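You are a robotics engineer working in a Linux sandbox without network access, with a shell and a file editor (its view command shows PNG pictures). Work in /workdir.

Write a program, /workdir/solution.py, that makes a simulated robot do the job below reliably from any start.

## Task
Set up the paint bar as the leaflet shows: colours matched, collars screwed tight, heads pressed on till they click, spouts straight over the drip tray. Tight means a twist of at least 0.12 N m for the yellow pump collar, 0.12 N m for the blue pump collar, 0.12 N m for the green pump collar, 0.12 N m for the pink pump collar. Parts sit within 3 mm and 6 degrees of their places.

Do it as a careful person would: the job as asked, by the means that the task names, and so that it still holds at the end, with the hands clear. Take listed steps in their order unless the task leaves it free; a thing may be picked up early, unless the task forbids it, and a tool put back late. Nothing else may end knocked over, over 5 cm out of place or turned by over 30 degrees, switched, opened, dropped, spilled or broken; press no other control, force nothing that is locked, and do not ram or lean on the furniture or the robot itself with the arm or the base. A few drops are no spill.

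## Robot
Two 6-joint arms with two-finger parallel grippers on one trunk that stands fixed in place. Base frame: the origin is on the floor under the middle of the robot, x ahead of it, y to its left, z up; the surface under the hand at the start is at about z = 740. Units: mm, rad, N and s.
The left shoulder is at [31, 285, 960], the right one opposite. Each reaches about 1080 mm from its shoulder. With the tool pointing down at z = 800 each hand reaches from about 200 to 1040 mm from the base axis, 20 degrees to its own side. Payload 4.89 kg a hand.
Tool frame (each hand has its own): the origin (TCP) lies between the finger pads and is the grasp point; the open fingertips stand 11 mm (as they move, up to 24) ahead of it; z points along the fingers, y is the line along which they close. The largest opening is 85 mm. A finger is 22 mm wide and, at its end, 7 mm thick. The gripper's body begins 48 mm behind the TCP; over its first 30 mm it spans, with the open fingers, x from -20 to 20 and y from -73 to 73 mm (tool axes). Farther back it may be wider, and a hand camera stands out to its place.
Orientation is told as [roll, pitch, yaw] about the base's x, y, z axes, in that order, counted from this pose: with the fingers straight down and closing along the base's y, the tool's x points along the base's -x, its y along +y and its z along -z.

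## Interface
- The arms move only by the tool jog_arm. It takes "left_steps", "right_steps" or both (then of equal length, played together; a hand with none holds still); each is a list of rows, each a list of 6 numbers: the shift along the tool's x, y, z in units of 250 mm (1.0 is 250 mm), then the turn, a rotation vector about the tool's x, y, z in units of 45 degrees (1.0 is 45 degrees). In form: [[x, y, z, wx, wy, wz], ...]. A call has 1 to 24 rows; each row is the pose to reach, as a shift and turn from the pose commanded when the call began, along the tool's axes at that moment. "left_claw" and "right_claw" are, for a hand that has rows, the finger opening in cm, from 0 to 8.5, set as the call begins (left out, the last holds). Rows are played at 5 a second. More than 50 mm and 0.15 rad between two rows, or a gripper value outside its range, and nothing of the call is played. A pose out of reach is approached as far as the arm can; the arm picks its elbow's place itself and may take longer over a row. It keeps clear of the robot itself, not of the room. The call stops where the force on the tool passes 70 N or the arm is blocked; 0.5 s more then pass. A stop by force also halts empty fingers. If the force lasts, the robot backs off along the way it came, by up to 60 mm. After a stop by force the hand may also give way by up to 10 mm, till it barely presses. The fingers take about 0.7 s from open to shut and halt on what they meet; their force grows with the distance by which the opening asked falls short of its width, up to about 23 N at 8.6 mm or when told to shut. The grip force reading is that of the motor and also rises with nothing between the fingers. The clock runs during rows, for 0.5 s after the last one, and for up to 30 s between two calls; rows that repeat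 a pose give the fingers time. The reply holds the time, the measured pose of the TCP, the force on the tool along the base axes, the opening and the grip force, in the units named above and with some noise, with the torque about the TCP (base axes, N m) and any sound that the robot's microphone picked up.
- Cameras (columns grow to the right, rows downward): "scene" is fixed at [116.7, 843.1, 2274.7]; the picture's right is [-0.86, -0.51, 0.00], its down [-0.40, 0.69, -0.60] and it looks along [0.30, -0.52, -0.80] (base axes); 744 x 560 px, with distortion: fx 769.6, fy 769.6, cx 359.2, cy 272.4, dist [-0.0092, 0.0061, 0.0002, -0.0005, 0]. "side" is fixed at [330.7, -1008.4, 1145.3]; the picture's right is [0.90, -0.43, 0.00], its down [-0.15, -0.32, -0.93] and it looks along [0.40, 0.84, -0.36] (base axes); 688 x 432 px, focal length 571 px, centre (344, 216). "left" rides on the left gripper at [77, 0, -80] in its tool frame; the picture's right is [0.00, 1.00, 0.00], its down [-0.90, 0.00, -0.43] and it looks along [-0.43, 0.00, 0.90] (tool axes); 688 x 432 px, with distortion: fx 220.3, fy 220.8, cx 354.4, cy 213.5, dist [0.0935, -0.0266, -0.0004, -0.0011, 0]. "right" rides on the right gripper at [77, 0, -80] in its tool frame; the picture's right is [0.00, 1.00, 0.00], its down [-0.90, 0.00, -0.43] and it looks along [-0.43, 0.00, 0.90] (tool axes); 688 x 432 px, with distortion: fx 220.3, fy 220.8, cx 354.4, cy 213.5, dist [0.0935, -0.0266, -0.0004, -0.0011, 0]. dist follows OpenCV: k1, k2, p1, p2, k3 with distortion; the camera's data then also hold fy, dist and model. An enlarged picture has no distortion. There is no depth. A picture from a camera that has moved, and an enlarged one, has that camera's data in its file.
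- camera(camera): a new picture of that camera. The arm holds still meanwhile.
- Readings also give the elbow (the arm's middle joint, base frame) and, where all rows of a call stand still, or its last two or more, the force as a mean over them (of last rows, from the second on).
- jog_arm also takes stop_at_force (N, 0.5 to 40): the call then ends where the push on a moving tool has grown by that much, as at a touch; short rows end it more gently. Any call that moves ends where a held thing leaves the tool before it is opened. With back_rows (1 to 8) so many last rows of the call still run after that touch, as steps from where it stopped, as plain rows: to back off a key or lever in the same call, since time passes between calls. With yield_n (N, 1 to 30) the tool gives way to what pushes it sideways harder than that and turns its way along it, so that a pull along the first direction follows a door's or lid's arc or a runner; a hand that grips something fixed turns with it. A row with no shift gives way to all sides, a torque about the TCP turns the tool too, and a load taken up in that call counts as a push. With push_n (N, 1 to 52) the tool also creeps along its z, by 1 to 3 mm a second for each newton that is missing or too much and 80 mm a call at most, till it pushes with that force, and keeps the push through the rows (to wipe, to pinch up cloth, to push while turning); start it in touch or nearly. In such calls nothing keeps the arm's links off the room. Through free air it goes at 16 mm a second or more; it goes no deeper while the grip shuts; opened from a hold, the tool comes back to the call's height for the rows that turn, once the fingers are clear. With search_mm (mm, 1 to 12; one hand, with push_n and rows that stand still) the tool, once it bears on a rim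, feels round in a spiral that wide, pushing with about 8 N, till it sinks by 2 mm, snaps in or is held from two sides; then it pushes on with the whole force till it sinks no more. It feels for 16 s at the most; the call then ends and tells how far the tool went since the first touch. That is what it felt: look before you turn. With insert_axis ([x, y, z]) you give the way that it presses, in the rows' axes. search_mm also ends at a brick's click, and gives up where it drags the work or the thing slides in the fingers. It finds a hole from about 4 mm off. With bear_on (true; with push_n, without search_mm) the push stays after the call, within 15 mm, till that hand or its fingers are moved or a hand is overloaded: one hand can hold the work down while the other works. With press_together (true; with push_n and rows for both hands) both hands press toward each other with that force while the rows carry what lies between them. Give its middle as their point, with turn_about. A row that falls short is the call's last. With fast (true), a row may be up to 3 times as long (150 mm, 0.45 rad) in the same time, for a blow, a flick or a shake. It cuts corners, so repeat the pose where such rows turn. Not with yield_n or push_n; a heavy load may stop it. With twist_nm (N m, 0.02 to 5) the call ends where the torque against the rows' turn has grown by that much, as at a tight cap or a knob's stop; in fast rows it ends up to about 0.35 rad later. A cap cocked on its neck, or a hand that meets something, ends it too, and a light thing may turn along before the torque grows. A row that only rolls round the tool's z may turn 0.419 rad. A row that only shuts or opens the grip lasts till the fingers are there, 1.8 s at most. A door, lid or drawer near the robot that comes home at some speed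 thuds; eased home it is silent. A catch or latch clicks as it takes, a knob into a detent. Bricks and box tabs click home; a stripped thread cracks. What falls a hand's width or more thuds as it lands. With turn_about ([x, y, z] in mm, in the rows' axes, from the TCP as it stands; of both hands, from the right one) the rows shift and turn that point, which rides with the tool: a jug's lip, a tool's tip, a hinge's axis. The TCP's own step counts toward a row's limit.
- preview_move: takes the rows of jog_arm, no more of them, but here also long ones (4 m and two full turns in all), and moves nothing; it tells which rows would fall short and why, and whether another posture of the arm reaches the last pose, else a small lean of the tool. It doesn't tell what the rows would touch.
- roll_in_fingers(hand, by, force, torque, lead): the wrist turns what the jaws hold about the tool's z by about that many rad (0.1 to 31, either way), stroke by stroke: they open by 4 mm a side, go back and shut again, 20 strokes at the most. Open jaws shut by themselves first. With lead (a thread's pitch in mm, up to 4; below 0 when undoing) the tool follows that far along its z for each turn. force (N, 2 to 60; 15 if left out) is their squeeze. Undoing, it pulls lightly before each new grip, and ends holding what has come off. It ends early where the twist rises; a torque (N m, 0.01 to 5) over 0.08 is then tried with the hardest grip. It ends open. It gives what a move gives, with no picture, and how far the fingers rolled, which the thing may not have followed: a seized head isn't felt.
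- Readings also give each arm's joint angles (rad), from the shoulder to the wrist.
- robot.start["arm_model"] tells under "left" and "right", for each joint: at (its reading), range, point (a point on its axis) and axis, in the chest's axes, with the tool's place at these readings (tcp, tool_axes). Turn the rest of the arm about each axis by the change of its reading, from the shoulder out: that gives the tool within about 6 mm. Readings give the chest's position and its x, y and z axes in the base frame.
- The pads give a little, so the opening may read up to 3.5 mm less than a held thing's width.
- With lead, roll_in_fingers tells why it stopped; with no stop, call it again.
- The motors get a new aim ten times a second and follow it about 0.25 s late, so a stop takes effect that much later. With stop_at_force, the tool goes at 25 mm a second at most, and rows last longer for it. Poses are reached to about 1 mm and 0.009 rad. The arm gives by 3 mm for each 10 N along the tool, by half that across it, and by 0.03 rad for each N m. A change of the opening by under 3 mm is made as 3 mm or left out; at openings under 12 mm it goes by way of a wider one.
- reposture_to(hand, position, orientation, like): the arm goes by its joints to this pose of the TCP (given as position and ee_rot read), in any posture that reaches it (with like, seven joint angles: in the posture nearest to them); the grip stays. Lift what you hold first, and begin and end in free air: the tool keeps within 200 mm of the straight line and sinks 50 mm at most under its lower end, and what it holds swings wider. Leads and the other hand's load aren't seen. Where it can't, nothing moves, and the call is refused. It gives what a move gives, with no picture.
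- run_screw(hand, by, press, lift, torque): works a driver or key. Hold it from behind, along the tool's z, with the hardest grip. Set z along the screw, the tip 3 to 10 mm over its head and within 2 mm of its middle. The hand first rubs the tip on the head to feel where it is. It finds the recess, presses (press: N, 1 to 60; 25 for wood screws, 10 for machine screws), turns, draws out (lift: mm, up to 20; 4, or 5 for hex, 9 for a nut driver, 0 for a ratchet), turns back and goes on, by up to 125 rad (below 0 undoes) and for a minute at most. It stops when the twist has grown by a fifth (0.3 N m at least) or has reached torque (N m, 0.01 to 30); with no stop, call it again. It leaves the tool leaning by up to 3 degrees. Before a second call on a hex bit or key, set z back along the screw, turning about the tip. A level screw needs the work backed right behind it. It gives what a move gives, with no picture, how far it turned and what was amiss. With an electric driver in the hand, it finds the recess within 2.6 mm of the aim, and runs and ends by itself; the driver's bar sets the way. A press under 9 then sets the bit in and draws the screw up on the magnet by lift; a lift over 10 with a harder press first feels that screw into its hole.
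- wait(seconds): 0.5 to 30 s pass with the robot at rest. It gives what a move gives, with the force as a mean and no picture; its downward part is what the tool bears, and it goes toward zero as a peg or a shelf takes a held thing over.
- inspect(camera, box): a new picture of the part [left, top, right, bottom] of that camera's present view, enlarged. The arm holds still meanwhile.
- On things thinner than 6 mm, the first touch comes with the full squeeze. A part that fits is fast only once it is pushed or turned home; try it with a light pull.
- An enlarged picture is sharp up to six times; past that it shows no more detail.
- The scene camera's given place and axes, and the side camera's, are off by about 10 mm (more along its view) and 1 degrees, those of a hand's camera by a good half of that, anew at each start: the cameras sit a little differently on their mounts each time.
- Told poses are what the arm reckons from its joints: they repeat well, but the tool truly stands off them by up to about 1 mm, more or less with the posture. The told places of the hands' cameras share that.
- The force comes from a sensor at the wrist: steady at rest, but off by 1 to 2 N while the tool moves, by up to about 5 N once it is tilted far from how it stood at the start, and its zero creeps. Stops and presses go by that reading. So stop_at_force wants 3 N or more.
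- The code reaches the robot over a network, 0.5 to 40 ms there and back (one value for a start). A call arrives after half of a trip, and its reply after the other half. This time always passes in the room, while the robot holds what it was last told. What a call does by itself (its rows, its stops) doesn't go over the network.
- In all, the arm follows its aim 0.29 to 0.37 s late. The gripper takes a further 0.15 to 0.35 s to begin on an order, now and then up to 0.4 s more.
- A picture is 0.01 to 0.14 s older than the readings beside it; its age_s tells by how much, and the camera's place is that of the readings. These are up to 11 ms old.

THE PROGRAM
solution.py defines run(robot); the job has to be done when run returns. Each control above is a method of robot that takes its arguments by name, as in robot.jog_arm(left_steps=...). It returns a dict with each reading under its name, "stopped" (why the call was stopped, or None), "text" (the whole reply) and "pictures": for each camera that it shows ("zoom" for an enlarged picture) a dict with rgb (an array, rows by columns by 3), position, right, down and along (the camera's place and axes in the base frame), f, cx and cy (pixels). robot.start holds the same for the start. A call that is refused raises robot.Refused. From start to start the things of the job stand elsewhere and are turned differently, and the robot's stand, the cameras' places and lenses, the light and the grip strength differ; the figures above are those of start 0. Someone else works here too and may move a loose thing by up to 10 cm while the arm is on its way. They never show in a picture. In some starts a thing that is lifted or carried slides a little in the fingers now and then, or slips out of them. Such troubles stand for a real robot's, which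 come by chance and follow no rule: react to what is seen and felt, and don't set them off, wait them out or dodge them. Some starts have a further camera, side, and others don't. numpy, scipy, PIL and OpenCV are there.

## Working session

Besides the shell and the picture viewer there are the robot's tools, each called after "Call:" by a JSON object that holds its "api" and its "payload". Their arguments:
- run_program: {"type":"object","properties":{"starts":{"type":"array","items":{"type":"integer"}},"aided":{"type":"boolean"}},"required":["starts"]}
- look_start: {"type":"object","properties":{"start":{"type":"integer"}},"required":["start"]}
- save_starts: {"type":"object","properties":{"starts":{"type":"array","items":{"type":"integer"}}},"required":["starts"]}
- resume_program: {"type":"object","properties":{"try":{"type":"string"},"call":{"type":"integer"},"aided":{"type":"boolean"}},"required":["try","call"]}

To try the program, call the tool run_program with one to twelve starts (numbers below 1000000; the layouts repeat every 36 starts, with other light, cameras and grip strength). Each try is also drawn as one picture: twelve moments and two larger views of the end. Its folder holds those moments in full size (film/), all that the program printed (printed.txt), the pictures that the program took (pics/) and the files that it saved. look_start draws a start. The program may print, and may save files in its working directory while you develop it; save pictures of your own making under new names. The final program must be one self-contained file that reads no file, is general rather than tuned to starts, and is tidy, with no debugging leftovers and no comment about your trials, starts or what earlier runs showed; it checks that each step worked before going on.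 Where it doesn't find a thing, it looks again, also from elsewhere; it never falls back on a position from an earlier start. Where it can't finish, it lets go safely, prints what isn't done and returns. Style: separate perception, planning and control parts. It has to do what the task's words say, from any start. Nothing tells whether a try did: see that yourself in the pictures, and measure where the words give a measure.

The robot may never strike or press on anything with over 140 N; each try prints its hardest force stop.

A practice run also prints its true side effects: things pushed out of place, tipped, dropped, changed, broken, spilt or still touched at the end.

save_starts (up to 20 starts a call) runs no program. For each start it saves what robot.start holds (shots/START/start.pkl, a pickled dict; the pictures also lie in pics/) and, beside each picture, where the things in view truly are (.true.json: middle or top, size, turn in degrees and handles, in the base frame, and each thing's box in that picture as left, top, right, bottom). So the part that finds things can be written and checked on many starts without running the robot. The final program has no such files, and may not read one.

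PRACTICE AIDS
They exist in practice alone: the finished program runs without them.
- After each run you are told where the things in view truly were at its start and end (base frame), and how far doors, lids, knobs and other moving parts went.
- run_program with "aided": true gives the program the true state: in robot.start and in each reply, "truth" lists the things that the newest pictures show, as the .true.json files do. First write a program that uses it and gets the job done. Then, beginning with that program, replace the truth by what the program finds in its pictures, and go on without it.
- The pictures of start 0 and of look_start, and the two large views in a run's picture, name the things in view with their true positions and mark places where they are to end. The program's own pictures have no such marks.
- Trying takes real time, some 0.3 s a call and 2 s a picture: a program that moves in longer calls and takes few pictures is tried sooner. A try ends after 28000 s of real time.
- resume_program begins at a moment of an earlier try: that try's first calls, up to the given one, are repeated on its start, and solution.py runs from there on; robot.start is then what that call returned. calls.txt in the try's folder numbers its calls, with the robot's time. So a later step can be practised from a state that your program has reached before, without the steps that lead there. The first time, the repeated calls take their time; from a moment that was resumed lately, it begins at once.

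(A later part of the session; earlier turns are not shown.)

```bash
cd /workdir && cat src/30_planning.py
```

```text
# ======================================================================================
# Planning: reach, clearance, grasps and paths
# ======================================================================================

class Arm:
    """Kinematics of one arm in its elbow-up posture, with the sizes of the robot's own model."""

    ROLL_LIMIT = 2.9
    LINK_RADIUS = 58.0
    OVERLAP = 270.0

    def __init__(self, name, start):
        model = start["arm_model"][name]
        chest = np.array(start["chest position"], float)
        points, tcp = np.array(model["point"]) + chest, np.array(model["tcp"]) + chest
        across = np.array(model["axis"][1])
        in_plane = points - np.outer(points @ across, across)
        self.name, self.side, self.base = name, 1 if name == "left" else -1, points[0]
        self.upper, self.fore = norm(in_plane[3] - in_plane[1]), norm(in_plane[4] - in_plane[3])
        self.wrist = norm(np.cross(tcp - points[5], model["axis"][6]))
        self.length = abs((tcp - points[5]) @ model["axis"][6])
        self.offset = (points[5] - self.base) @ across

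    def axes(self, position, pointing):
        """Wrist centre, the normal of the arm's plane, and the tool's -x and y at zero roll."""
        centre = position - self.length * pointing
        out = centre[..., :2] - self.base[:2]
        azimuth = np.arctan2(out[..., 1], out[..., 0]) - np.arcsin(
            np.clip(self.offset / np.maximum(norm(out, axis=-1), 1), -1, 1))
        across = np.stack([-np.sin(azimuth), np.cos(azimuth), 0 * azimuth], -1)
        forward = unit(np.cross(pointing, across))
        return centre, across, forward, np.cross(forward, pointing)

    def roll(self, tools):
        _, _, forward, sideways = self.axes(tools[..., :3, 3], tools[..., :3, 2])
        x = -tools[..., :3, 0]
        return np.arctan2((x * sideways).sum(-1), (x * forward).sum(-1))

    def tool(self, position, pointing, roll):
        """The tool pose with this TCP, z axis and last joint angle."""
        _, _, forward, sideways = self.axes(position, pointing)
        x = -np.cos(roll)[..., None] * forward - np.sin(roll)[..., None] * sideways
        tools = frame(position)
        tools[..., :3, :3] = np.stack([x, np.cross(pointing, x), pointing], -1)
        return tools

    def spare(self, tools):
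        """Reach left over at these tool poses; below zero they cannot be reached."""
        pointing = tools[..., :3, 2]
        centre, across, forward, _ = self.axes(tools[..., :3, 3], pointing)
        span = centre - self.wrist * forward - self.offset * across - self.base
        spare = np.minimum(self.upper + self.fore - 6 - norm(span, axis=-1),
                           (span * np.cross(across, UP)).sum(-1) - 200)
        fits = (np.abs(self.roll(tools)) < self.ROLL_LIMIT) & (np.abs((pointing * across).sum(-1)) < 0.9)
        fits &= np.minimum(self.side * centre[..., 1], self.side * tools[..., 1, 3]) > -self.OVERLAP
        return np.where(fits, spare, -100.0)

    def links(self, tools):
        """Centres of balls that cover the wrist and the forearm."""
        pointing = tools[..., :3, 2]
        centre, across, forward, _ = self.axes(tools[..., :3, 3], pointing)
        first = centre - self.wrist * forward
        motor = first - self.offset * across
        span = motor - self.base
        distance = norm(span, axis=-1, keepdims=True)
        ahead = (self.upper ** 2 - self.fore ** 2 + distance ** 2) / (2 * distance)
        elbow = self.base + span / distance * ahead + unit(np.cross(span, across)) * np.sqrt(
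            np.maximum(self.upper ** 2 - ahead ** 2, 0))
        balls = [centre + 55 * pointing, centre, (centre + first) / 2, first, (first + motor) / 2]
        return np.stack(balls + [motor + (elbow - motor) * t for t in np.linspace(0, 0.8, 6)], -2)

    def between(self, first, last, step=45.0, turn_step=0.135):
        """Tool poses from first (left out) to last: a straight line, with an even wrist roll."""
        rolls = self.roll(np.array([first, last]))
        count = int(max(norm(last[:3, 3] - first[:3, 3]) / step, abs(rolls[1] - rolls[0]) / turn_step))
        while True:
            t = np.r_[0, np.arange(count + 1) + 0.5, count + 1][:, None] / (count + 1)
            tools = self.tool(first[:3, 3] * (1 - t) + last[:3, 3] * t,
                              unit(first[:3, 2] * (1 - t) + last[:3, 2] * t),
                              rolls[0] * (1 - t[:, 0]) + rolls[1] * t[:, 0])
            steps = Rotation.from_matrix((inv(tools[:-1]) @ tools[1:])[:, :3, :3]).magnitude()
            if steps.max() < turn_step or count > 200:
                return tools[1:]
            count += 1 + count // 8

    def within_reach(self, tool, spare=15.0):
        """This tool pose, drawn toward the shoulder as far as needed."""
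        inward = unit(np.r_[self.base[:2] - tool[:2, 3], 0])
        options = frame(np.arange(0, 400, 10)[:, None] * inward) @ tool
        return options[np.argmax(self.spare(options) > spare)]


def tool_at(position, yaw=0.0, tilt=0.0):
    """Tool pose with the fingers down, leaned forward by tilt and then turned by yaw (degrees)."""
    return frame(position) @ turn("z", yaw) @ turn("y", -tilt) @ DOWNWARD


def clearance(arm, tools, gap, bodies, load=None, cap=10.0):
    """At each tool pose, the room between arm and bodies, and between arm and table.

    A load is a set of points in the tool frame; it counts as part of the arm."""
    skin = gripper(round(gap)).skin
    points = carry(tools, skin if load is None else np.r_[skin, load])
    balls, radius = arm.links(tools), arm.LINK_RADIUS
    return (np.minimum(distances(points, bodies, cap), distances(balls, bodies, cap + radius) - radius),
            np.minimum(points[..., 2].min(-1), balls[..., 2].min(-1) - radius) - TABLE)


def crowding(arm, tools, gap, bodies):
    """Cost of taking the gripper through these poses; infinite where it would not get through."""
    if arm.spare(tools).min() < 0:
        return np.inf
    room, height = (values.min() for values in clearance(arm, tools, gap, bodies))
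    return np.inf if min(room, height) < 0.8 else max(8 - room, 0) ** 2 / 8 + max(2.5 - height, 0)


def plan_route(arm, start, goal, gap, bodies, load=None):
    """Rows of tool poses from start to goal that pass well over the things on the table."""
    ends = np.array([start, goal])
    rooms, heights = clearance(arm, ends, gap, bodies, load, 22)
    slack = min(arm.spare(ends).min() - 1, 0)

    def leeway(values):
        return np.minimum(values, 0.65 * np.minimum(values, 60)) - 1

    def passable(stops):
        legs = list(zip(stops[:-1], stops[1:]))
        tools = np.concatenate([arm.between(first, last, 22, 0.135) for first, last in legs])
        if arm.spare(tools).min() < slack:
            return False
        away = norm(tools[:, None, :3, 3] - ends[:, :3, 3], axis=-1)
        aside = norm(tools[:, None, :2, 3] - ends[:, :2, 3], axis=-1)
        room, height = clearance(arm, tools, gap, bodies, load, 22)
        return ((room >= np.minimum((leeway(rooms) + 0.12 * away).min(1), 20)).all()
                and (height >= np.minimum((leeway(heights) + 0.5 * aside).min(1), 110)).all())

    def options():
        yield []
        lowest = ends[:, 2, 3] - heights
        for height in (125, 165, 210, 280):
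            raised = [arm.within_reach(shift(z=max(low + height - end[2, 3], 0)) @ end, 3)
                      for end, low in zip(ends, lowest)]
            yield raised[1:]
            yield raised[:1]
            yield raised
        chance = np.random.default_rng(0)
        for _ in range(150):
            stops = []
            for end in ends:
                position = end[:3, 3] + chance.uniform((-200, -120, 20), (40, 120, 280))
                pointing = unit(end[:3, 2] - UP * chance.uniform(0, 2))
                stops.append(arm.within_reach(arm.tool(position, pointing, arm.roll(end)), 3))
            yield stops

    for stops in options():
        stops = [start] + [stop for stop in stops if norm(stop - ends, axis=(1, 2)).min() > 5] + [goal]
        if passable(stops):
            return np.concatenate([arm.between(first, last) for first, last in zip(stops[:-1], stops[1:])])
    raise Trouble(f"no free way for the {arm.name} hand")


# The tool's pose in the thing's frame, the width between the pads, the opening on the way in,
# how much worse than the best grasp it is, and whether the thing can be fitted with it.
Grasp = namedtuple("Grasp", "tool width opening cost fitting")


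def pinches(point, yaws, leans, back, width, cost=0.0, fitting=True, axes=EYE, margins=(20, 9)):
    """Grasps round a point, with the TCP this far short of it, from many directions."""
    return [Grasp(frame(point) @ turn("z", yaw) @ axes @ turn("y", -lean) @ DOWNWARD @ shift(z=-back),
                  width, width + margin, cost + 2.0 * rank, fitting)
            for yaw, lean, (rank, margin) in product(yaws, leans, enumerate(margins))]


def both_ways(*angles):
    return sorted({sign * angle for angle in angles for sign in (1, -1)})


@lru_cache(maxsize=None)
def grasps_of(kind):
    round_about, sideways = range(0, 360, 15), (turn("x", 90), turn("x", -90))
    if kind == "bottle":
        faces, leans = (0, 90, 180, 270), both_ways(0, 12, 24, 36, 48, 60)
        return (pinches((0, 0, 66), faces, leans, 8, 46)
                + pinches((0, 0, 52), faces, both_ways(48, 60, 90, 120), 10, 46, 2)
                + pinches((0, 0, 68), faces, leans, 24, 46, 4, False)
                + pinches((0, 0, 97.5), round_about, both_ways(44, 52), 18, 24, 8, False, margins=(18,)))
    if kind == "pump":
        leans = both_ways(0, 15, 25, 35, 45, 55, 65, 75, 90, 105, 120, 135)
        return (pinches((0, 0, 0), round_about, leans, 14, 33, margins=(17, 8))
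                + pinches((0, 0, 22), round_about, leans, 17, 9, 3, False, margins=(14,))
                + [grasp for z in (-36, -66) for grasp in
                   pinches((0, 0, z), round_about, leans[:7] + leans[-7:], 18, 5.6, 3 - z / 40, False, margins=(14,))]
                + [grasp for axes in sideways for grasp in
                   pinches((0, 0, 0), round_about, (0,), 32.5, 20, 4, False, axes, (12,))])
    if kind == "head":
        return ([grasp for lean, skew in product(both_ways(0, 15, 30, 45, 60), (0, -22, 22)) for grasp in
                 pinches((0, 0, 10 + abs(lean) / 7), (skew, 180 + skew), (lean,), 16.5, 24, abs(skew) / 15,
                         margins=(18, 9))]
                + pinches((0, 0, 8), (0, 180), both_ways(120, 135, 150, 180), 17, 24, 2, False)
                + [grasp for roll in range(0, 360, 15) for grasp in
                   pinches((36, 0, 14.4), (0,), both_ways(0, 30, 45), 18, 7, 6, False, turn("x", roll), (12,))
                   + pinches((36, 0, 14.4), (180,), both_ways(0, 30, 45), 18, 7, 6, False, turn("x", roll), (12,))])
    return [grasp for x, y, lean in product((-22.5, 22.5), (0, -25, 25), both_ways(0, 15, 30)) for grasp in
            pinches((x, y, 20 + abs(lean) / 7), (90, 270), (lean,), 13, 2.5, abs(y) / 12, margins=(22, 13))]


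STANDOFF = 60.0
BACKING = shift(z=-np.array([0, 12, 25, 40, STANDOFF]))

# Who carries, with which grasp, along which shifts away from the pick-up, and to which pose.
Transfer = namedtuple("Transfer", "arm grasp exit goal cost")
# Poses that a thing may end at, the straight way down to them, and the bodies that it may touch.
Target = namedtuple("Target", "poses rise partners fitting")


def plan_pick(arm, body, grasp, others):
    """Cost of this grasp, and the shifts that take the thing out into the open."""
    tool = body.pose @ grasp.tool
    cost = crowding(arm, tool @ BACKING, grasp.opening, others)
    if cost < np.inf:
        cost = max(cost, crowding(arm, tool[None], grasp.width, others))
    if cost == np.inf or distances(carry(tool @ BACKING, gripper(round(grasp.opening)).skin), [body], 2).min() < 0.8:
        return np.inf, None
    skin = carry(body.pose, body.shape.skin)
    touch = min(distances(skin[None], others, 2)[0] - 1, 0)
    back, axis = -tool[:3, 2], body.pose[:3, 2]
    inward = unit(np.r_[arm.base[:2] - tool[:2, 3], 0])
    level = [way for way in (back * (1, 1, 0), axis * (1, 1, 0), -axis * (1, 1, 0)) if norm(way) > 0.3]
    ways = [UP * 45, UP * 100, unit(UP + inward) * 60, back * 70, unit(back + UP) * 70, axis * 100]
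    ways += [unit(way) * length + UP * 8 for length in (70, 130) for way in level]
    for rank, way in enumerate(ways):
        steps = UP * 4 + np.linspace(0, 1, 2 + int(norm(way) // 12))[:, None] * way
        above = steps[-1] + UP * np.arange(0, 100, 15)[:, None]
        if way[2] > 0 and distances(skin + steps[:, None], others, 2).min() > touch \
                and distances(skin + above[:, None], others, 6).min() > 5:
            crowded = crowding(arm, frame(steps) @ tool, grasp.width, others)
            if crowded < np.inf:
                return max(cost, crowded) + 0.3 * rank, frame(steps)
    return np.inf, None


def release_gap(grasp):
    return min(grasp.opening, grasp.width + 12)


def plan_transfer(body, target, arms, scenery, active=None):
    """The best way to carry body to the target with one grasp, or None."""
    others = [other for other in scenery if other.name != body.name]
    grasps = [grasp for grasp in grasps_of(body.kind) if (grasp.fitting or not target.fitting)
              and body.pose[2, :3] @ grasp.tool[:3, 2] < -0.45]
    if not grasps or not len(target.poses):
        return None
    holds = np.array([grasp.tool for grasp in grasps])
    picks, places = body.pose @ holds, target.poses[None] @ holds[:, None]
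    leans = [angle_between(tools[..., :3, 2], -UP) for tools in (picks, places)]
    base = (np.array([grasp.cost for grasp in grasps]) + (leans[0] / 40) ** 2)[:, None]
    base = base + np.where(leans[1] > 62, np.inf, leans[1] / 12 if target.fitting else (leans[1] / 40) ** 2)
    if target.fitting:
        base = base + 0.7 * (1 + places[..., 0, 0])
    for failed in body.failed_grasps:
        base = base + 5 * (norm((picks - failed) * (40, 40, 40, 1), axis=(1, 2)) < 25)[:, None]
    queue = []
    for arm in arms:
        spare = np.minimum(np.minimum(arm.spare(picks), arm.spare(picks @ BACKING[-1]))[:, None],
                           np.minimum(arm.spare(places), arm.spare(shift(z=target.rise) @ places)))
        rolls = arm.roll(picks)[:, None], arm.roll(places)
        costs = base + np.where(spare < (5 if target.fitting else 0), np.inf, np.maximum(25 - spare, 0) / 6)
        costs += 0.15 * np.abs(rolls[0] - rolls[1]) + 3 * np.maximum(np.maximum(*map(np.abs, rolls)) - 2.6, 0)
        costs += 1.5 * (arm is not active)
        queue += [(row.min(), i, arm, row) for i, row in enumerate(costs) if row.min() < np.inf]
    best = Transfer(None, None, None, None, np.inf)
    for least, i, arm, row in sorted(queue, key=lambda entry: entry[0]):
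        if least >= best.cost:
            break
        pick_cost, way_out = plan_pick(arm, body, grasps[i], others)
        for k in np.argsort(row)[:12]:
            if pick_cost + row[k] >= best.cost:
                break
            lowering = shift(z=np.linspace(0, target.rise, 4)) @ places[i, k]
            leaving = np.r_[lowering, places[i, k] @ BACKING[1:]]
            cost = pick_cost + row[k] + 0.5 * crowding(arm, leaving, release_gap(grasps[i]), others)
            if cost < best.cost:
                best = Transfer(arm, grasps[i], way_out, target.poses[k], cost)
    return best if best.arm else None


def in_the_way(body, target, scenery):
    """The bodies that lie where this one has to go."""
    skin = carry(shift(z=np.linspace(0, target.rise, 4)) @ target.poses[0], body.shape.skin)
    return [other for other in scenery if other.name != body.name and other not in target.partners
            and distances(skin, [other], 2).min() < 1]


RESTS = {"bottle": [EYE], "tray": [EYE], "head": [EYE],
         "pump": list(shift(z=16.5) @ turn("y", 90) @ SYMMETRIES["pump"])}


def free_spots(body, scenery):
    """Places on the table in front of the stand with room for body and hand, best first."""
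    others = [other for other in scenery if other.name != body.name]
    stand = next(other for other in scenery if other.kind == "stand")
    spots = block(stand.pose[0, 3] - np.arange(130, 300, 20), np.arange(-460, 461, 20), (TABLE + 10,))
    spots = spots[spots[:, 0] > 380]
    room = distances(spots[:, None], others, 200) - (150 if body.kind == "tray" else 60)
    worth = np.minimum(room, 50) - 0.12 * np.abs(spots[:, 1] - stand.pose[1, 3]) - 0.05 * np.abs(spots[:, 0] - 620)
    chosen = []
    for spot in spots[np.argsort(-worth)][room[np.argsort(-worth)] > 0] - UP * 10:
        if all(norm(spot - other) > 110 for other in chosen):
            chosen.append(spot)
    return chosen[:4]


def rests_at(body, spot):
    """For each of twelve headings, the like poses in which body lies with its middle on the spot."""
    rests = np.array(RESTS[body.kind])
    middle = frame(-carry(rests[0], body.shape.box).mean(0) * (1, 1, 0))
    return frame(spot) @ turn("z", np.arange(0, 360, 30))[:, None] @ middle @ rests


def plan_laying(arm, body, grasp, held, scenery):
    """A pose on the table at which the hand can put down what it holds."""
    others = [other for other in scenery if other.name != body.name]
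    for spot in free_spots(body, scenery):
        poses = rests_at(body, spot).reshape(-1, 4, 4)
        tools = poses @ inv(held)
        leans = angle_between(tools[:, :3, 2], -UP)
        for k in np.argsort(leans + 3 * np.abs(arm.roll(tools)))[:40]:
            way = np.r_[shift(z=[3, 40]) @ tools[k], shift(z=3) @ tools[k] @ BACKING]
            if leans[k] < 62 and crowding(arm, way, release_gap(grasp), others) < 3:
                return poses[k]
    raise Trouble(f"no free spot for the {body.name}")


def plan_relay(body, target, arms, scenery, active=None):
    """A transfer to a free spot from which body can go on to the target, if one is given."""
    others = [other for other in scenery if other.name != body.name]
    best = None
    for spot in free_spots(body, scenery):
        poses = []
        for lying in rests_at(body, spot):
            onward = target and plan_transfer(body.at(lying[0]), target, arms, scenery)
            if (onward or not target) and distances(carry(lying[:1], body.shape.skin), others, 30)[0] > 20:
                poses.append((onward.cost if onward else 0.0, lying))
        good = [lying for cost, lying in poses if cost < min(entry[0] for entry in poses) + 4]
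        for choice in (good, [lying for _, lying in poses]) if poses else ():
            best = best or plan_transfer(body, Target(np.concatenate(choice), 40, (), False), arms, scenery, active)
        if best:
            return best
    return None


# Tool poses for one clockwise stroke round an upright axis, and how far apart they are.
Stroke = namedtuple("Stroke", "arm grip start span")


def plan_stroke(pump, arms, scenery, active=None):
    """The hand, grip and wrist sweep with which to turn an upright pump's collar."""
    others = [other for other in scenery if other.name != pump.name]
    angles, best = np.arange(0, 720, 5), (np.inf, None)
    for arm, lean in product(arms, both_ways(0, 10, 20, 30)):
        grip = turn("y", -lean) @ DOWNWARD @ shift(z=-16 - abs(lean) / 6)
        tools = frame(pump.pose[:3, 3]) @ turn("z", angles) @ grip
        spare = np.min([arm.spare(shift(z=z) @ tools) for z in (-8, 10)], 0)
        fine = (spare > 6) & (arm.spare(shift(z=25) @ tools @ shift(z=-20)) > -5 * abs(lean))
        if fine.any():
            fine[fine] = clearance(arm, shift(z=-7) @ tools[fine], 44, [o for o in others if o.colour != pump.colour])[0] > 3
        edges = np.flatnonzero(np.diff(np.r_[0, fine, 0])).reshape(-1, 2)
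        for first, last in edges:
            span = angles[last - 1] - angles[first]
            cost = abs(lean) / 5 + 900 / max(span, 1) + 1.5 * (arm is not active) + max(20 - spare[first:last].min(), 0) / 10
            if span >= 40 and cost < best[0]:
                best = (cost, Stroke(arm, grip, angles[last - 1], span))
    return best[1]


def plan_press(head, arms, scenery, active=None):
    """An arm, and a tool pose at which its shut fingertips touch the middle of the head's top."""
    others = [other for other in scenery if other.name != head.name]
    options = []
    for arm, yaw, lean in product(arms, range(0, 360, 30), (0, 15, 30, 45)):
        tip = shift(-11 * np.sign(lean), 0, -tip_ahead(0))
        tool = tool_at(carry(head.pose, UP * HEAD_HEIGHT)[0], yaw, lean) @ tip
        cost = crowding(arm, shift(z=np.array([-10, 0, 25])) @ tool, 0, others)
        options.append((cost + lean / 10 + abs(arm.roll(tool)) / 3 + 1.5 * (arm is not active), arm, tool))
    cost, arm, tool = min(options, key=lambda entry: entry[0])
    if cost == np.inf:
        raise Trouble(f"no hand can press on the {head.name}")
    return arm, tool


def overhead(arm, body):
    """Tool poses from which the hand's camera sees both ends of a long body alike, best first."""
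    yaw = np.degrees(np.arctan2(body.pose[1, 0], body.pose[0, 0]))
    tools = [arm.within_reach(tool_at((*body.pose[:2, 3], TABLE + 200), yaw + half) @ shift(-25))
             for half in (0, 180)]
    return sorted(tools, key=lambda tool: abs(arm.roll(tool)))


def parking(arm):
    """Where a hand waits while the other works; it sees its half of the table from there."""
    return tool_at((470, arm.side * 490, TABLE + 350), 0, 10)


def survey_poses(arm, stand):
    """Tool poses that show the stand from several sides, and this arm's half of the table."""
    x, y, s = stand.pose[0, 3], stand.pose[1, 3], arm.side
    return [arm.within_reach(tool_at((ahead, aside, TABLE + height), yaw, tilt))
            for ahead, aside, height, yaw, tilt in (
                (x - 60, s * 430, 250, 0, 16), (x + 130, s * 470, 260, -s * 120, -8),
                (x + 10, y + s * 60, 280, -s * 90, 0), (x - 110, y + s * 40, 300, 0, 0),
                (x + 70, y + s * 230, 270, s * 70, 0))]


def poses_round(arm, point):
    """Tool poses from which the hand's camera looks at a point from different sides."""
    return [arm.within_reach(tool_at(point, yaw, tilt) @ shift(-30, 0, -240))
            for yaw, tilt in ((0, 15), (-arm.side * 80, 15), (arm.side * 80, 15), (0, 40), (-arm.side * 140, 10))]
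```

```bash
cd /workdir && cat src/50_job.py
```

```text
# ======================================================================================
# The job
# ======================================================================================

# For each kind of part: how high above its place it first meets what takes it, how high it is
# when the hand may let go, and from how far above the meeting the hand has its first look.
MEETING = {"bottle": 36 - POCKET_FLOOR, "tray": 16 - RECESS_FLOOR, "pump": 109 - COLLAR_SEAT + 6,
           "head": STEM_TOP - HEAD_SEAT}
ENTERED = {"bottle": 4.0, "tray": np.inf, "pump": 16.0, "head": 9.2}
OVERVIEW = {"bottle": 42, "tray": 30, "pump": 82, "head": 25}
TIGHT = 0.16
ATTEMPTS = 6


class Moved(Trouble):
    """Things are not where the plan had them; nothing has gone wrong."""


class Job:
    def __init__(self, robot):
        self.hands = [Hand(robot, name) for name in ("left", "right")]
        self.arms = [hand.arm for hand in self.hands]
        self.scene = Scene()
        self.hand = None
        self.load = None
        self.missing = set()
        self.finished = set()

    # ---- getting about -----------------------------------------------------------------

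    @property
    def active(self):
        return self.hand and self.hand.arm

    def use(self, arm):
        """Makes this arm the working one, with the other parked."""
        if self.active not in (None, arm):
            self.park()
        self.hand = self.hands[self.arms.index(arm)]
        return self.hand

    def park(self):
        self.travel(parking(self.hand.arm), 85)
        self.hand = None

    def travel(self, tool, gap=None):
        """Takes the working hand, with what it holds, over the things to a tool pose."""
        hand, (body, _, held) = self.hand, self.load or (None, None, None)
        load = body and carry(held, body.shape.skin)
        if body and body.kind == "bottle":
            load = np.r_[load, load - 25 * tool[2, :3]]
        route = plan_route(hand.arm, hand.aim, tool, max(gap or 0, hand.gap), self.scene.others(body), load)
        arrived = hand.play(route, gap)
        if body:
            body.pose = hand.tool @ held
        if not arrived:
            raise Trouble(f"the {hand.name} hand was stopped on its way: {hand.reply['stopped']}")

    def back_off(self, distance=STANDOFF):
        """Draws the open hand away from what it stands at."""
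        hand, shares = self.hand, np.linspace(0.1, 1, 5)[:, None]
        back = -hand.aim[:3, 2]
        ways = [frame(shares * distance * way) @ hand.aim for way in (back, unit(back + UP), UP)]
        rooms = [clearance(hand.arm, way, hand.gap, self.scene.known, cap=4)[0].min()
                 + min(hand.arm.spare(way).min(), 0) for way in ways]
        hand.go(ways[int(np.argmax(np.round(rooms)))][-1])

    # ---- finding things ----------------------------------------------------------------

    def views_from(self, arm, tools, points=None):
        """Yields a view from each of these tool poses that the hand can get to."""
        self.use(arm)
        for tool in tools:
            if arm.spare(tool) > 0 and min(map(min, clearance(arm, tool[None], 85, self.scene.known, cap=30))) > 20:
                self.travel(tool, 85)
                yield self.hand.look(points)

    def survey(self):
        """Finds the stand, learns both cameras' mountings on it, and finds everything else."""
        scene, views = self.scene, [hand.first_view() for hand in self.hands]
        for hand in self.hands:
            hand.play(hand.arm.between(hand.aim, parking(hand.arm)))
            views.append(hand.look())
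        middle = [tool_at((x, 0, TABLE + 360), 0, 12) for x in (500, 620, 400)]
        more = self.views_from(self.arms[0], middle)
        while not (poses := search(scene.stand, views, [], shift(760, 0, TABLE), (320, 320), STANCES["stand"][0])):
            views.append(next(more, None))
            if views[-1] is None:
                raise Trouble("the stand is not to be seen")
        scene.stand.pose = poses[0]
        scene.room.pose = frame(poses[0][:3, 3])
        for hand in reversed(self.hands):
            views += self.views_from(hand.arm, survey_poses(hand.arm, scene.stand))
            if calibrate(hand.camera, scene.stand, views) < SURE["stand"]:
                raise Trouble(f"the {hand.name} camera's views of the stand do not agree")
        scene.read_labels(views)
        for body in [scene.leaflet, scene.holder] + scene.parts:
            if not scene.locate(body, views) and body in scene.parts:
                self.missing.add(body)

    def look_for(self, body):
        """Looks for a body: first round where it was, then all over the table."""
        scene, views = self.scene, []
        last = scene.holder.pose if body.pose is None else body.pose
        rounds = [(arm, survey_poses(arm, scene.stand) + [parking(arm)]) for arm in self.arms]
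        if last is not None:
            arm = max(self.arms, key=lambda arm: arm.side * last[1, 3] + 150 * (arm is self.active))
            rounds = [(arm, poses_round(arm, np.r_[last[:2, 3], TABLE]))] + rounds[::arm.side]
        for arm, tools in rounds:
            for view in self.views_from(arm, tools):
                views.append(view)
                scene.follow_moves(view, body)
                if len(views) > 1 and scene.locate(body, views):
                    self.missing.discard(body)
                    scene.note_seating(body)
                    return
        raise Trouble(f"the {body.name} is not to be seen")

    def look_over(self, tray):
        """A view that shows the whole tray from above."""
        view = next(self.views_from(self.active, overhead(self.active, tray), carry(tray.pose, 1.25 * TRAY.box)), None)
        return view or self.hand.look()

    def find_again(self, body, view):
        """Checks in this view that things lie where the plan has them."""
        scene, planned = self.scene, body.pose
        if not (scene.confirm(body, view) or scene.locate(body, [view], 140)):
            self.missing.add(body)
            raise Moved(f"the {body.name} is gone")
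        if scene.follow_moves(view, body) or mismatch(body, planned, body.pose) > 7:
            raise Moved(f"something has moved at the {body.name}")

    # ---- picking up and putting down ---------------------------------------------------

    def take(self, body, plan):
        """Looks at a body from close by, and shuts the fingers on it."""
        grasp, hand = plan.grasp, self.use(plan.arm)
        if body.kind == "tray":
            self.find_again(body, self.look_over(body))
        self.travel(body.pose @ grasp.tool @ BACKING[-1], grasp.opening)
        self.find_again(body, hand.look())
        tool = body.pose @ grasp.tool
        body.failed_grasps.append(tool)
        hand.go(tool @ shift(z=-40))
        if not hand.go(tool, 5, stop_at_force=6) and norm(hand.tool[:3, 3] - tool[:3, 3]) > 3:
            raise Trouble(f"the fingers met something at the {body.name}")
        hand.grip(0)
        if not hand.holds(grasp):
            raise Trouble(f"the fingers missed the {body.name}")
        body.failed_grasps.pop()
        self.load = (body, grasp, inv(grasp.tool))

    def pick(self, body, plan):
        self.take(body, plan)
        if not self.hand.play(plan.exit @ self.hand.aim):
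            raise Trouble(f"the {body.name} did not come along")
        body.pose = self.hand.tool @ self.load[2]
        self.check_grip()

    def let_go(self):
        body, grasp, held = self.load
        self.scene.put(body, self.hand.tool @ held)
        self.load = None
        self.hand.grip(release_gap(grasp))
        self.back_off()

    def check_grip(self):
        if not self.hand.holds(self.load[1]):
            raise Trouble(f"the {self.load[0].name} has slipped out")

    def check_load(self, points):
        """Looks at the held body and notes how it sits in the fingers; gives the view."""
        body, grasp, held = self.load
        self.check_grip()
        view = self.hand.look(np.r_[carry(self.hand.tool @ held, body.shape.box), points])
        held = self.scene.in_hand(body, view, held)
        if held is None:
            raise Trouble(f"the {body.name} is not to be seen in the hand")
        self.load, body.pose = (body, grasp, held), view.tool @ held
        return view

    def lay_down(self, pose):
        """Puts the held body down on the table at this pose."""
        body, _, held = self.load
        self.travel(shift(z=50) @ pose @ inv(held))
        self.check_load(carry(pose, body.shape.box))
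        tool = shift(z=20) @ pose @ inv(self.load[2])
        if self.hand.arm.spare(tool) > 0 and angle_between(tool[:3, 2], -UP) < 62:
            self.hand.go(tool)
        self.hand.lower(60, 3.5)
        self.let_go()

    def relay(self, body, plan):
        """Carries a body to a spot where it is easier to take."""
        self.pick(body, plan)
        self.lay_down(plan.goal)

    def recover(self, body):
        """After trouble: empties the hand safely, draws it back and marks the body as unplaced."""
        hand = self.hand
        if self.load and hand.holds(self.load[1]) and body not in self.scene.seated:
            try:
                hand.go(hand.arm.within_reach(shift(z=MEETING[body.kind] + OVERVIEW[body.kind]) @ hand.aim, 2))
                self.lay_down(plan_laying(hand.arm, *self.load, self.scene.known))
            except Trouble as trouble:
                print(trouble)
        if self.load and hand.holds(self.load[1]):
            hand.lower(max((carry(hand.tool @ self.load[2], body.shape.box)[:, 2] - TABLE).min(), 0) + 10, 3.5)
            self.let_go()
        elif hand:
            if self.load:
                body.pose = hand.tool @ self.load[2]
            self.load = None
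            hand.grip(max(hand.gap + 12, 25))
            self.back_off()
        self.missing.add(body)

    # ---- putting parts in their places -------------------------------------------------

    def target(self, part):
        scene, height = self.scene, THREAD_START - COLLAR_SEAT if part.kind == "pump" else 0
        rise = MEETING[part.kind] + OVERVIEW[part.kind] - height
        return Target(shift(z=height) @ scene.places(part), rise, (scene.stand, scene.base_of(part)), True)

    def check_base(self, base, view):
        """Notes where the stand, or a part that is seated in it, now is."""
        scene = self.scene
        spread = None if base is scene.stand else SEATED
        if not scene.confirm(base, view, spread):
            view = self.hand.look()
            if not (scene.confirm(scene.stand, view) or scene.locate(scene.stand, [view], 140)):
                raise Trouble("the stand is not where it was")
            if not scene.confirm(base, view, spread):
                raise Trouble(f"the {base.name} is not where it was")

    def line_up(self, part, height):
        """Looks at the held part and its place, and holds it this high straight above."""
        scene, hand = self.scene, self.hand
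        size = {"bottle": (62, 62), "tray": (50, 170)}.get(part.kind, (32, 32))
        for _ in range(3):
            surroundings = block(*[(-half, half) for half in size], (-12, 28))
            self.check_base(scene.base_of(part), self.check_load(carry(scene.nearest_place(part), surroundings)))
            tool = shift(z=height) @ scene.nearest_place(part) @ inv(self.load[2])
            if hand.arm.spare(tool) < 0 or angle_between(tool[:3, 2], -UP) > 66:
                raise Trouble(f"the {part.name} has turned too far in the fingers")
            drop = hand.aim[2, 3] - tool[2, 3]
            if mismatch(part, part.pose, shift(z=drop) @ tool @ self.load[2]) < 20:
                break
            self.travel(shift(z=max(drop, OVERVIEW[part.kind])) @ tool)
        hand.go(shift(z=max(drop, 0)) @ tool)
        if drop > 2 and not hand.go(tool, 5, stop_at_force=6) and self.height_of(part) > height + 3:
            raise Trouble(f"the {part.name} met something on its way down")
        part.pose = hand.tool @ self.load[2]

    def height_of(self, part):
        """How far the held part is above its place."""
        return (self.hand.tool @ self.load[2])[2, 3] - self.scene.nearest_place(part)[2, 3]

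    def insert(self, part):
        """Lowers the held part into what takes it."""
        hand, meeting = self.hand, MEETING[part.kind]
        if part.kind in ("pump", "head"):
            self.line_up(part, meeting + 6)
        for attempt in range(3):
            self.line_up(part, meeting + 3)
            hand.lower(meeting + 7, 4.5, 3)
            if attempt and self.height_of(part) > meeting - 2:
                hand.feel_in(9, 3)
            if meeting - 2 >= self.height_of(part) > ENTERED[part.kind]:
                hand.lower(self.height_of(part) + 4, 9, 3)
            self.check_grip()
            if self.height_of(part) <= ENTERED[part.kind]:
                return
            hand.go(shift(z=meeting + 4 - self.height_of(part)) @ hand.aim)
        raise Trouble(f"the {part.name} does not go in")

    def check_seat(self, part):
        """Looks whether a part that has been let go stands at its place."""
        scene = self.scene
        view = self.look_over(part) if part.kind == "tray" else self.hand.look()
        scene.confirm(scene.stand, view)
        if not (scene.confirm(part, view, JUST_PUT) and scene.note_seating(part)):
            self.missing.add(part)
            raise Moved(f"the {part.name} is not seen at its place")

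    def seat(self, part, plan):
        """Carries a part to its place and leaves it there."""
        self.pick(part, plan)
        self.travel(shift(z=self.target(part).rise) @ plan.goal @ plan.grasp.tool)
        self.insert(part)
        if part.kind == "head":
            self.hand.lower(self.height_of(part) + 7, 17, 1.5)
        self.let_go()
        self.check_seat(part)

    # ---- screwing and pressing ---------------------------------------------------------

    def screw(self, pump):
        """Runs a pump's collar down its bottle's thread and tightens it."""
        scene, bottle = self.scene, self.scene.base_of(pump)
        stroke = plan_stroke(pump, self.arms, scene.known, self.active)
        if stroke is None:
            raise Trouble(f"no hand can turn the {pump.name}")
        hand, upright = self.use(stroke.arm), stroke.grip[2, 2] < -0.999
        gripping = turn("z", stroke.start) @ stroke.grip
        self.travel(hand.arm.within_reach(frame(pump.pose[:3, 3]) @ gripping @ shift(z=-45), 1), 48)
        view = hand.look(carry(scene.nearest_place(pump), block((-45, 45), (-45, 45), (-40, 40))))
        self.check_base(bottle, view)
        if not scene.confirm(pump, view, JUST_PUT):
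            raise Trouble(f"the {pump.name} is not where it was")
        seat = scene.nearest_place(pump)[:3, 3]
        height, step = pump.pose[2, 3] - seat[2], 15 if upright else 8
        push = {"push_n": 4} if upright else {"push_n": 4, "insert_axis": (-gripping[2, :3]).tolist()}
        hand.go(frame(seat + UP * (height + 22)) @ gripping)
        for _ in range(int(1500 / stroke.span) + 3):
            if not hand.go(frame(seat + UP * height) @ gripping, 5, stop_at_force=8):
                raise Trouble(f"the fingers met something at the {pump.name}")
            slack = hand.twist_about(seat)
            hand.grip(0)
            if not 28 < hand.gap < 37:
                raise Trouble(f"the fingers missed the {pump.name}")
            hand.send(np.zeros((3, 6)), **push)
            free = hand.sweep(seat, 25 - stroke.span, step, THREAD_LEAD, twist_nm=0.09, **push)
            if not free or hand.twist_about(seat) - slack > 0.1:
                hand.sweep(seat, -25, 2.5, twist_nm=0.2)
            twist = hand.twist_about(seat) - slack
            turned = twist_of(gripping @ inv(hand.tool))[5]
            height = (hand.tool @ inv(gripping))[2, 3] - seat[2]
            pump.pose = frame(seat + UP * height)
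            hand.grip(43)
            if twist > TIGHT:
                self.back_off()
                if height > 2.5:
                    raise Trouble(f"the {pump.name} is stuck above its seat")
                self.finished.add(pump)
                return
            hand.sweep(seat, (np.degrees(turned) + 10) % 360 - 10, 23 if upright else 8)
        raise Trouble(f"the {pump.name} does not get tight")

    def press(self, head):
        """Presses a head home with the shut fingertips."""
        arm, tool = plan_press(head, self.arms, self.scene.known, self.active)
        hand = self.use(arm)
        self.travel(shift(z=25) @ tool, 0)
        hand.go(shift(z=6) @ tool)
        hand.lower(28, 28, 2)
        hand.grip(0)
        self.back_off(45)
        hand.grip(60)
        head.pose = shift(z=-self.scene.misplacement(head)[1] / 2) @ head.pose
        self.check_seat(head)

    def straighten(self, head):
        """Turns a head on its stem till the spout points straight over the tray."""
        place = self.scene.nearest_place(head)
        plan = plan_transfer(head, Target(place[None], 0, (), True), self.arms, self.scene.known, self.active)
        if plan is None:
            raise Trouble(f"no hand can turn the {head.name}")
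        self.take(head, plan)
        error = np.degrees(twist_of(place @ inv(head.pose))[5])
        self.hand.sweep(head.pose[:3, 3], error, 8)
        self.let_go()
        self.check_seat(head)

    # ---- the order of the work ---------------------------------------------------------

    def finishing(self, part):
        """What a seated part still needs: a method that does it, or None."""
        if part.kind == "pump" and part not in self.finished:
            return self.screw
        if part.kind == "head":
            _, height, _, turned = self.scene.misplacement(part)
            return self.press if height > 2.5 else self.straighten if turned > 3 else None
        return None

    def done(self, part):
        return part in self.scene.seated and part not in self.missing and not self.finishing(part)

    def next_step(self, parts):
        """The part that is easiest to go on with, and a function that does its next step."""
        scene = self.scene
        for part in parts:
            if part in self.missing:
                return part, partial(self.look_for, part)
        for part in parts:
            if part in scene.seated:
                return part, partial(self.finishing(part), part)
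        blockers = {part: in_the_way(part, self.target(part), scene.known) for part in parts}
        for planner, action in ((plan_transfer, self.seat), (plan_relay, self.relay)):
            plans = [(planner(part, self.target(part), self.arms, scene.known, self.active), part)
                     for part in parts if not blockers[part]]
            plans = [entry for entry in plans if entry[0]]
            if plans:
                plan, part = min(plans, key=lambda entry: entry[0].cost)
                return part, partial(action, part, plan)
        for blocker in sum(blockers.values(), []):
            plan = blocker in scene.parts and plan_relay(blocker, None, self.arms, scene.known, self.active)
            if plan:
                return blocker, partial(self.relay, blocker, plan)
        return None, None

    def attempt(self, part, step):
        """Does one step and clears up if it fails; tells whether it went without trouble."""
        try:
            step()
        except Moved as news:
            print(news)
        except Trouble as trouble:
            print(trouble)
            self.recover(part)
            return False
        return True

    def do_all(self, parts):
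        """Works at these parts till each is done or has failed too often."""
        scene, failures = self.scene, dict.fromkeys(self.scene.parts, 0.0)
        while True:
            left = [part for part in parts if not self.done(part) and failures[part] < ATTEMPTS
                    and (scene.base_of(part) is scene.stand or self.done(scene.base_of(part)))]
            part, step = self.next_step(left) if left else (None, None)
            if part is None or failures[part] >= ATTEMPTS:
                return
            failures[part] += 0.3 if self.attempt(part, step) else 1.3

    def bring_forward(self):
        """Fetches small parts from behind the stand that would be out of reach once it is full."""
        scene, future = self.scene, self.scene.when_finished()
        for part in [*scene.pumps.values(), *scene.heads.values()]:
            if part in self.missing or part.pose[0, 3] < scene.stand.pose[0, 3]:
                continue
            later, now = (plan_relay(part, None, self.arms, bodies, self.active) for bodies in (future, scene.known))
            if now and (not later or later.cost > now.cost + 6):
                self.attempt(part, partial(self.relay, part, now))

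    def run(self):
        scene = self.scene
        self.survey()
        self.bring_forward()
        for parts in (scene.bottles.values(), scene.pumps.values(), [scene.tray], scene.heads.values()):
            self.do_all(list(parts))
        if self.hand:
            self.park()


def run(robot):
    job = Job(robot)
    try:
        job.run()
    except Trouble as trouble:
        print(trouble)
    undone = [part.name for part in job.scene.parts if not job.done(part)]
    print("Not done: " + ", ".join(undone) if undone else "The paint bar is set up.")
```

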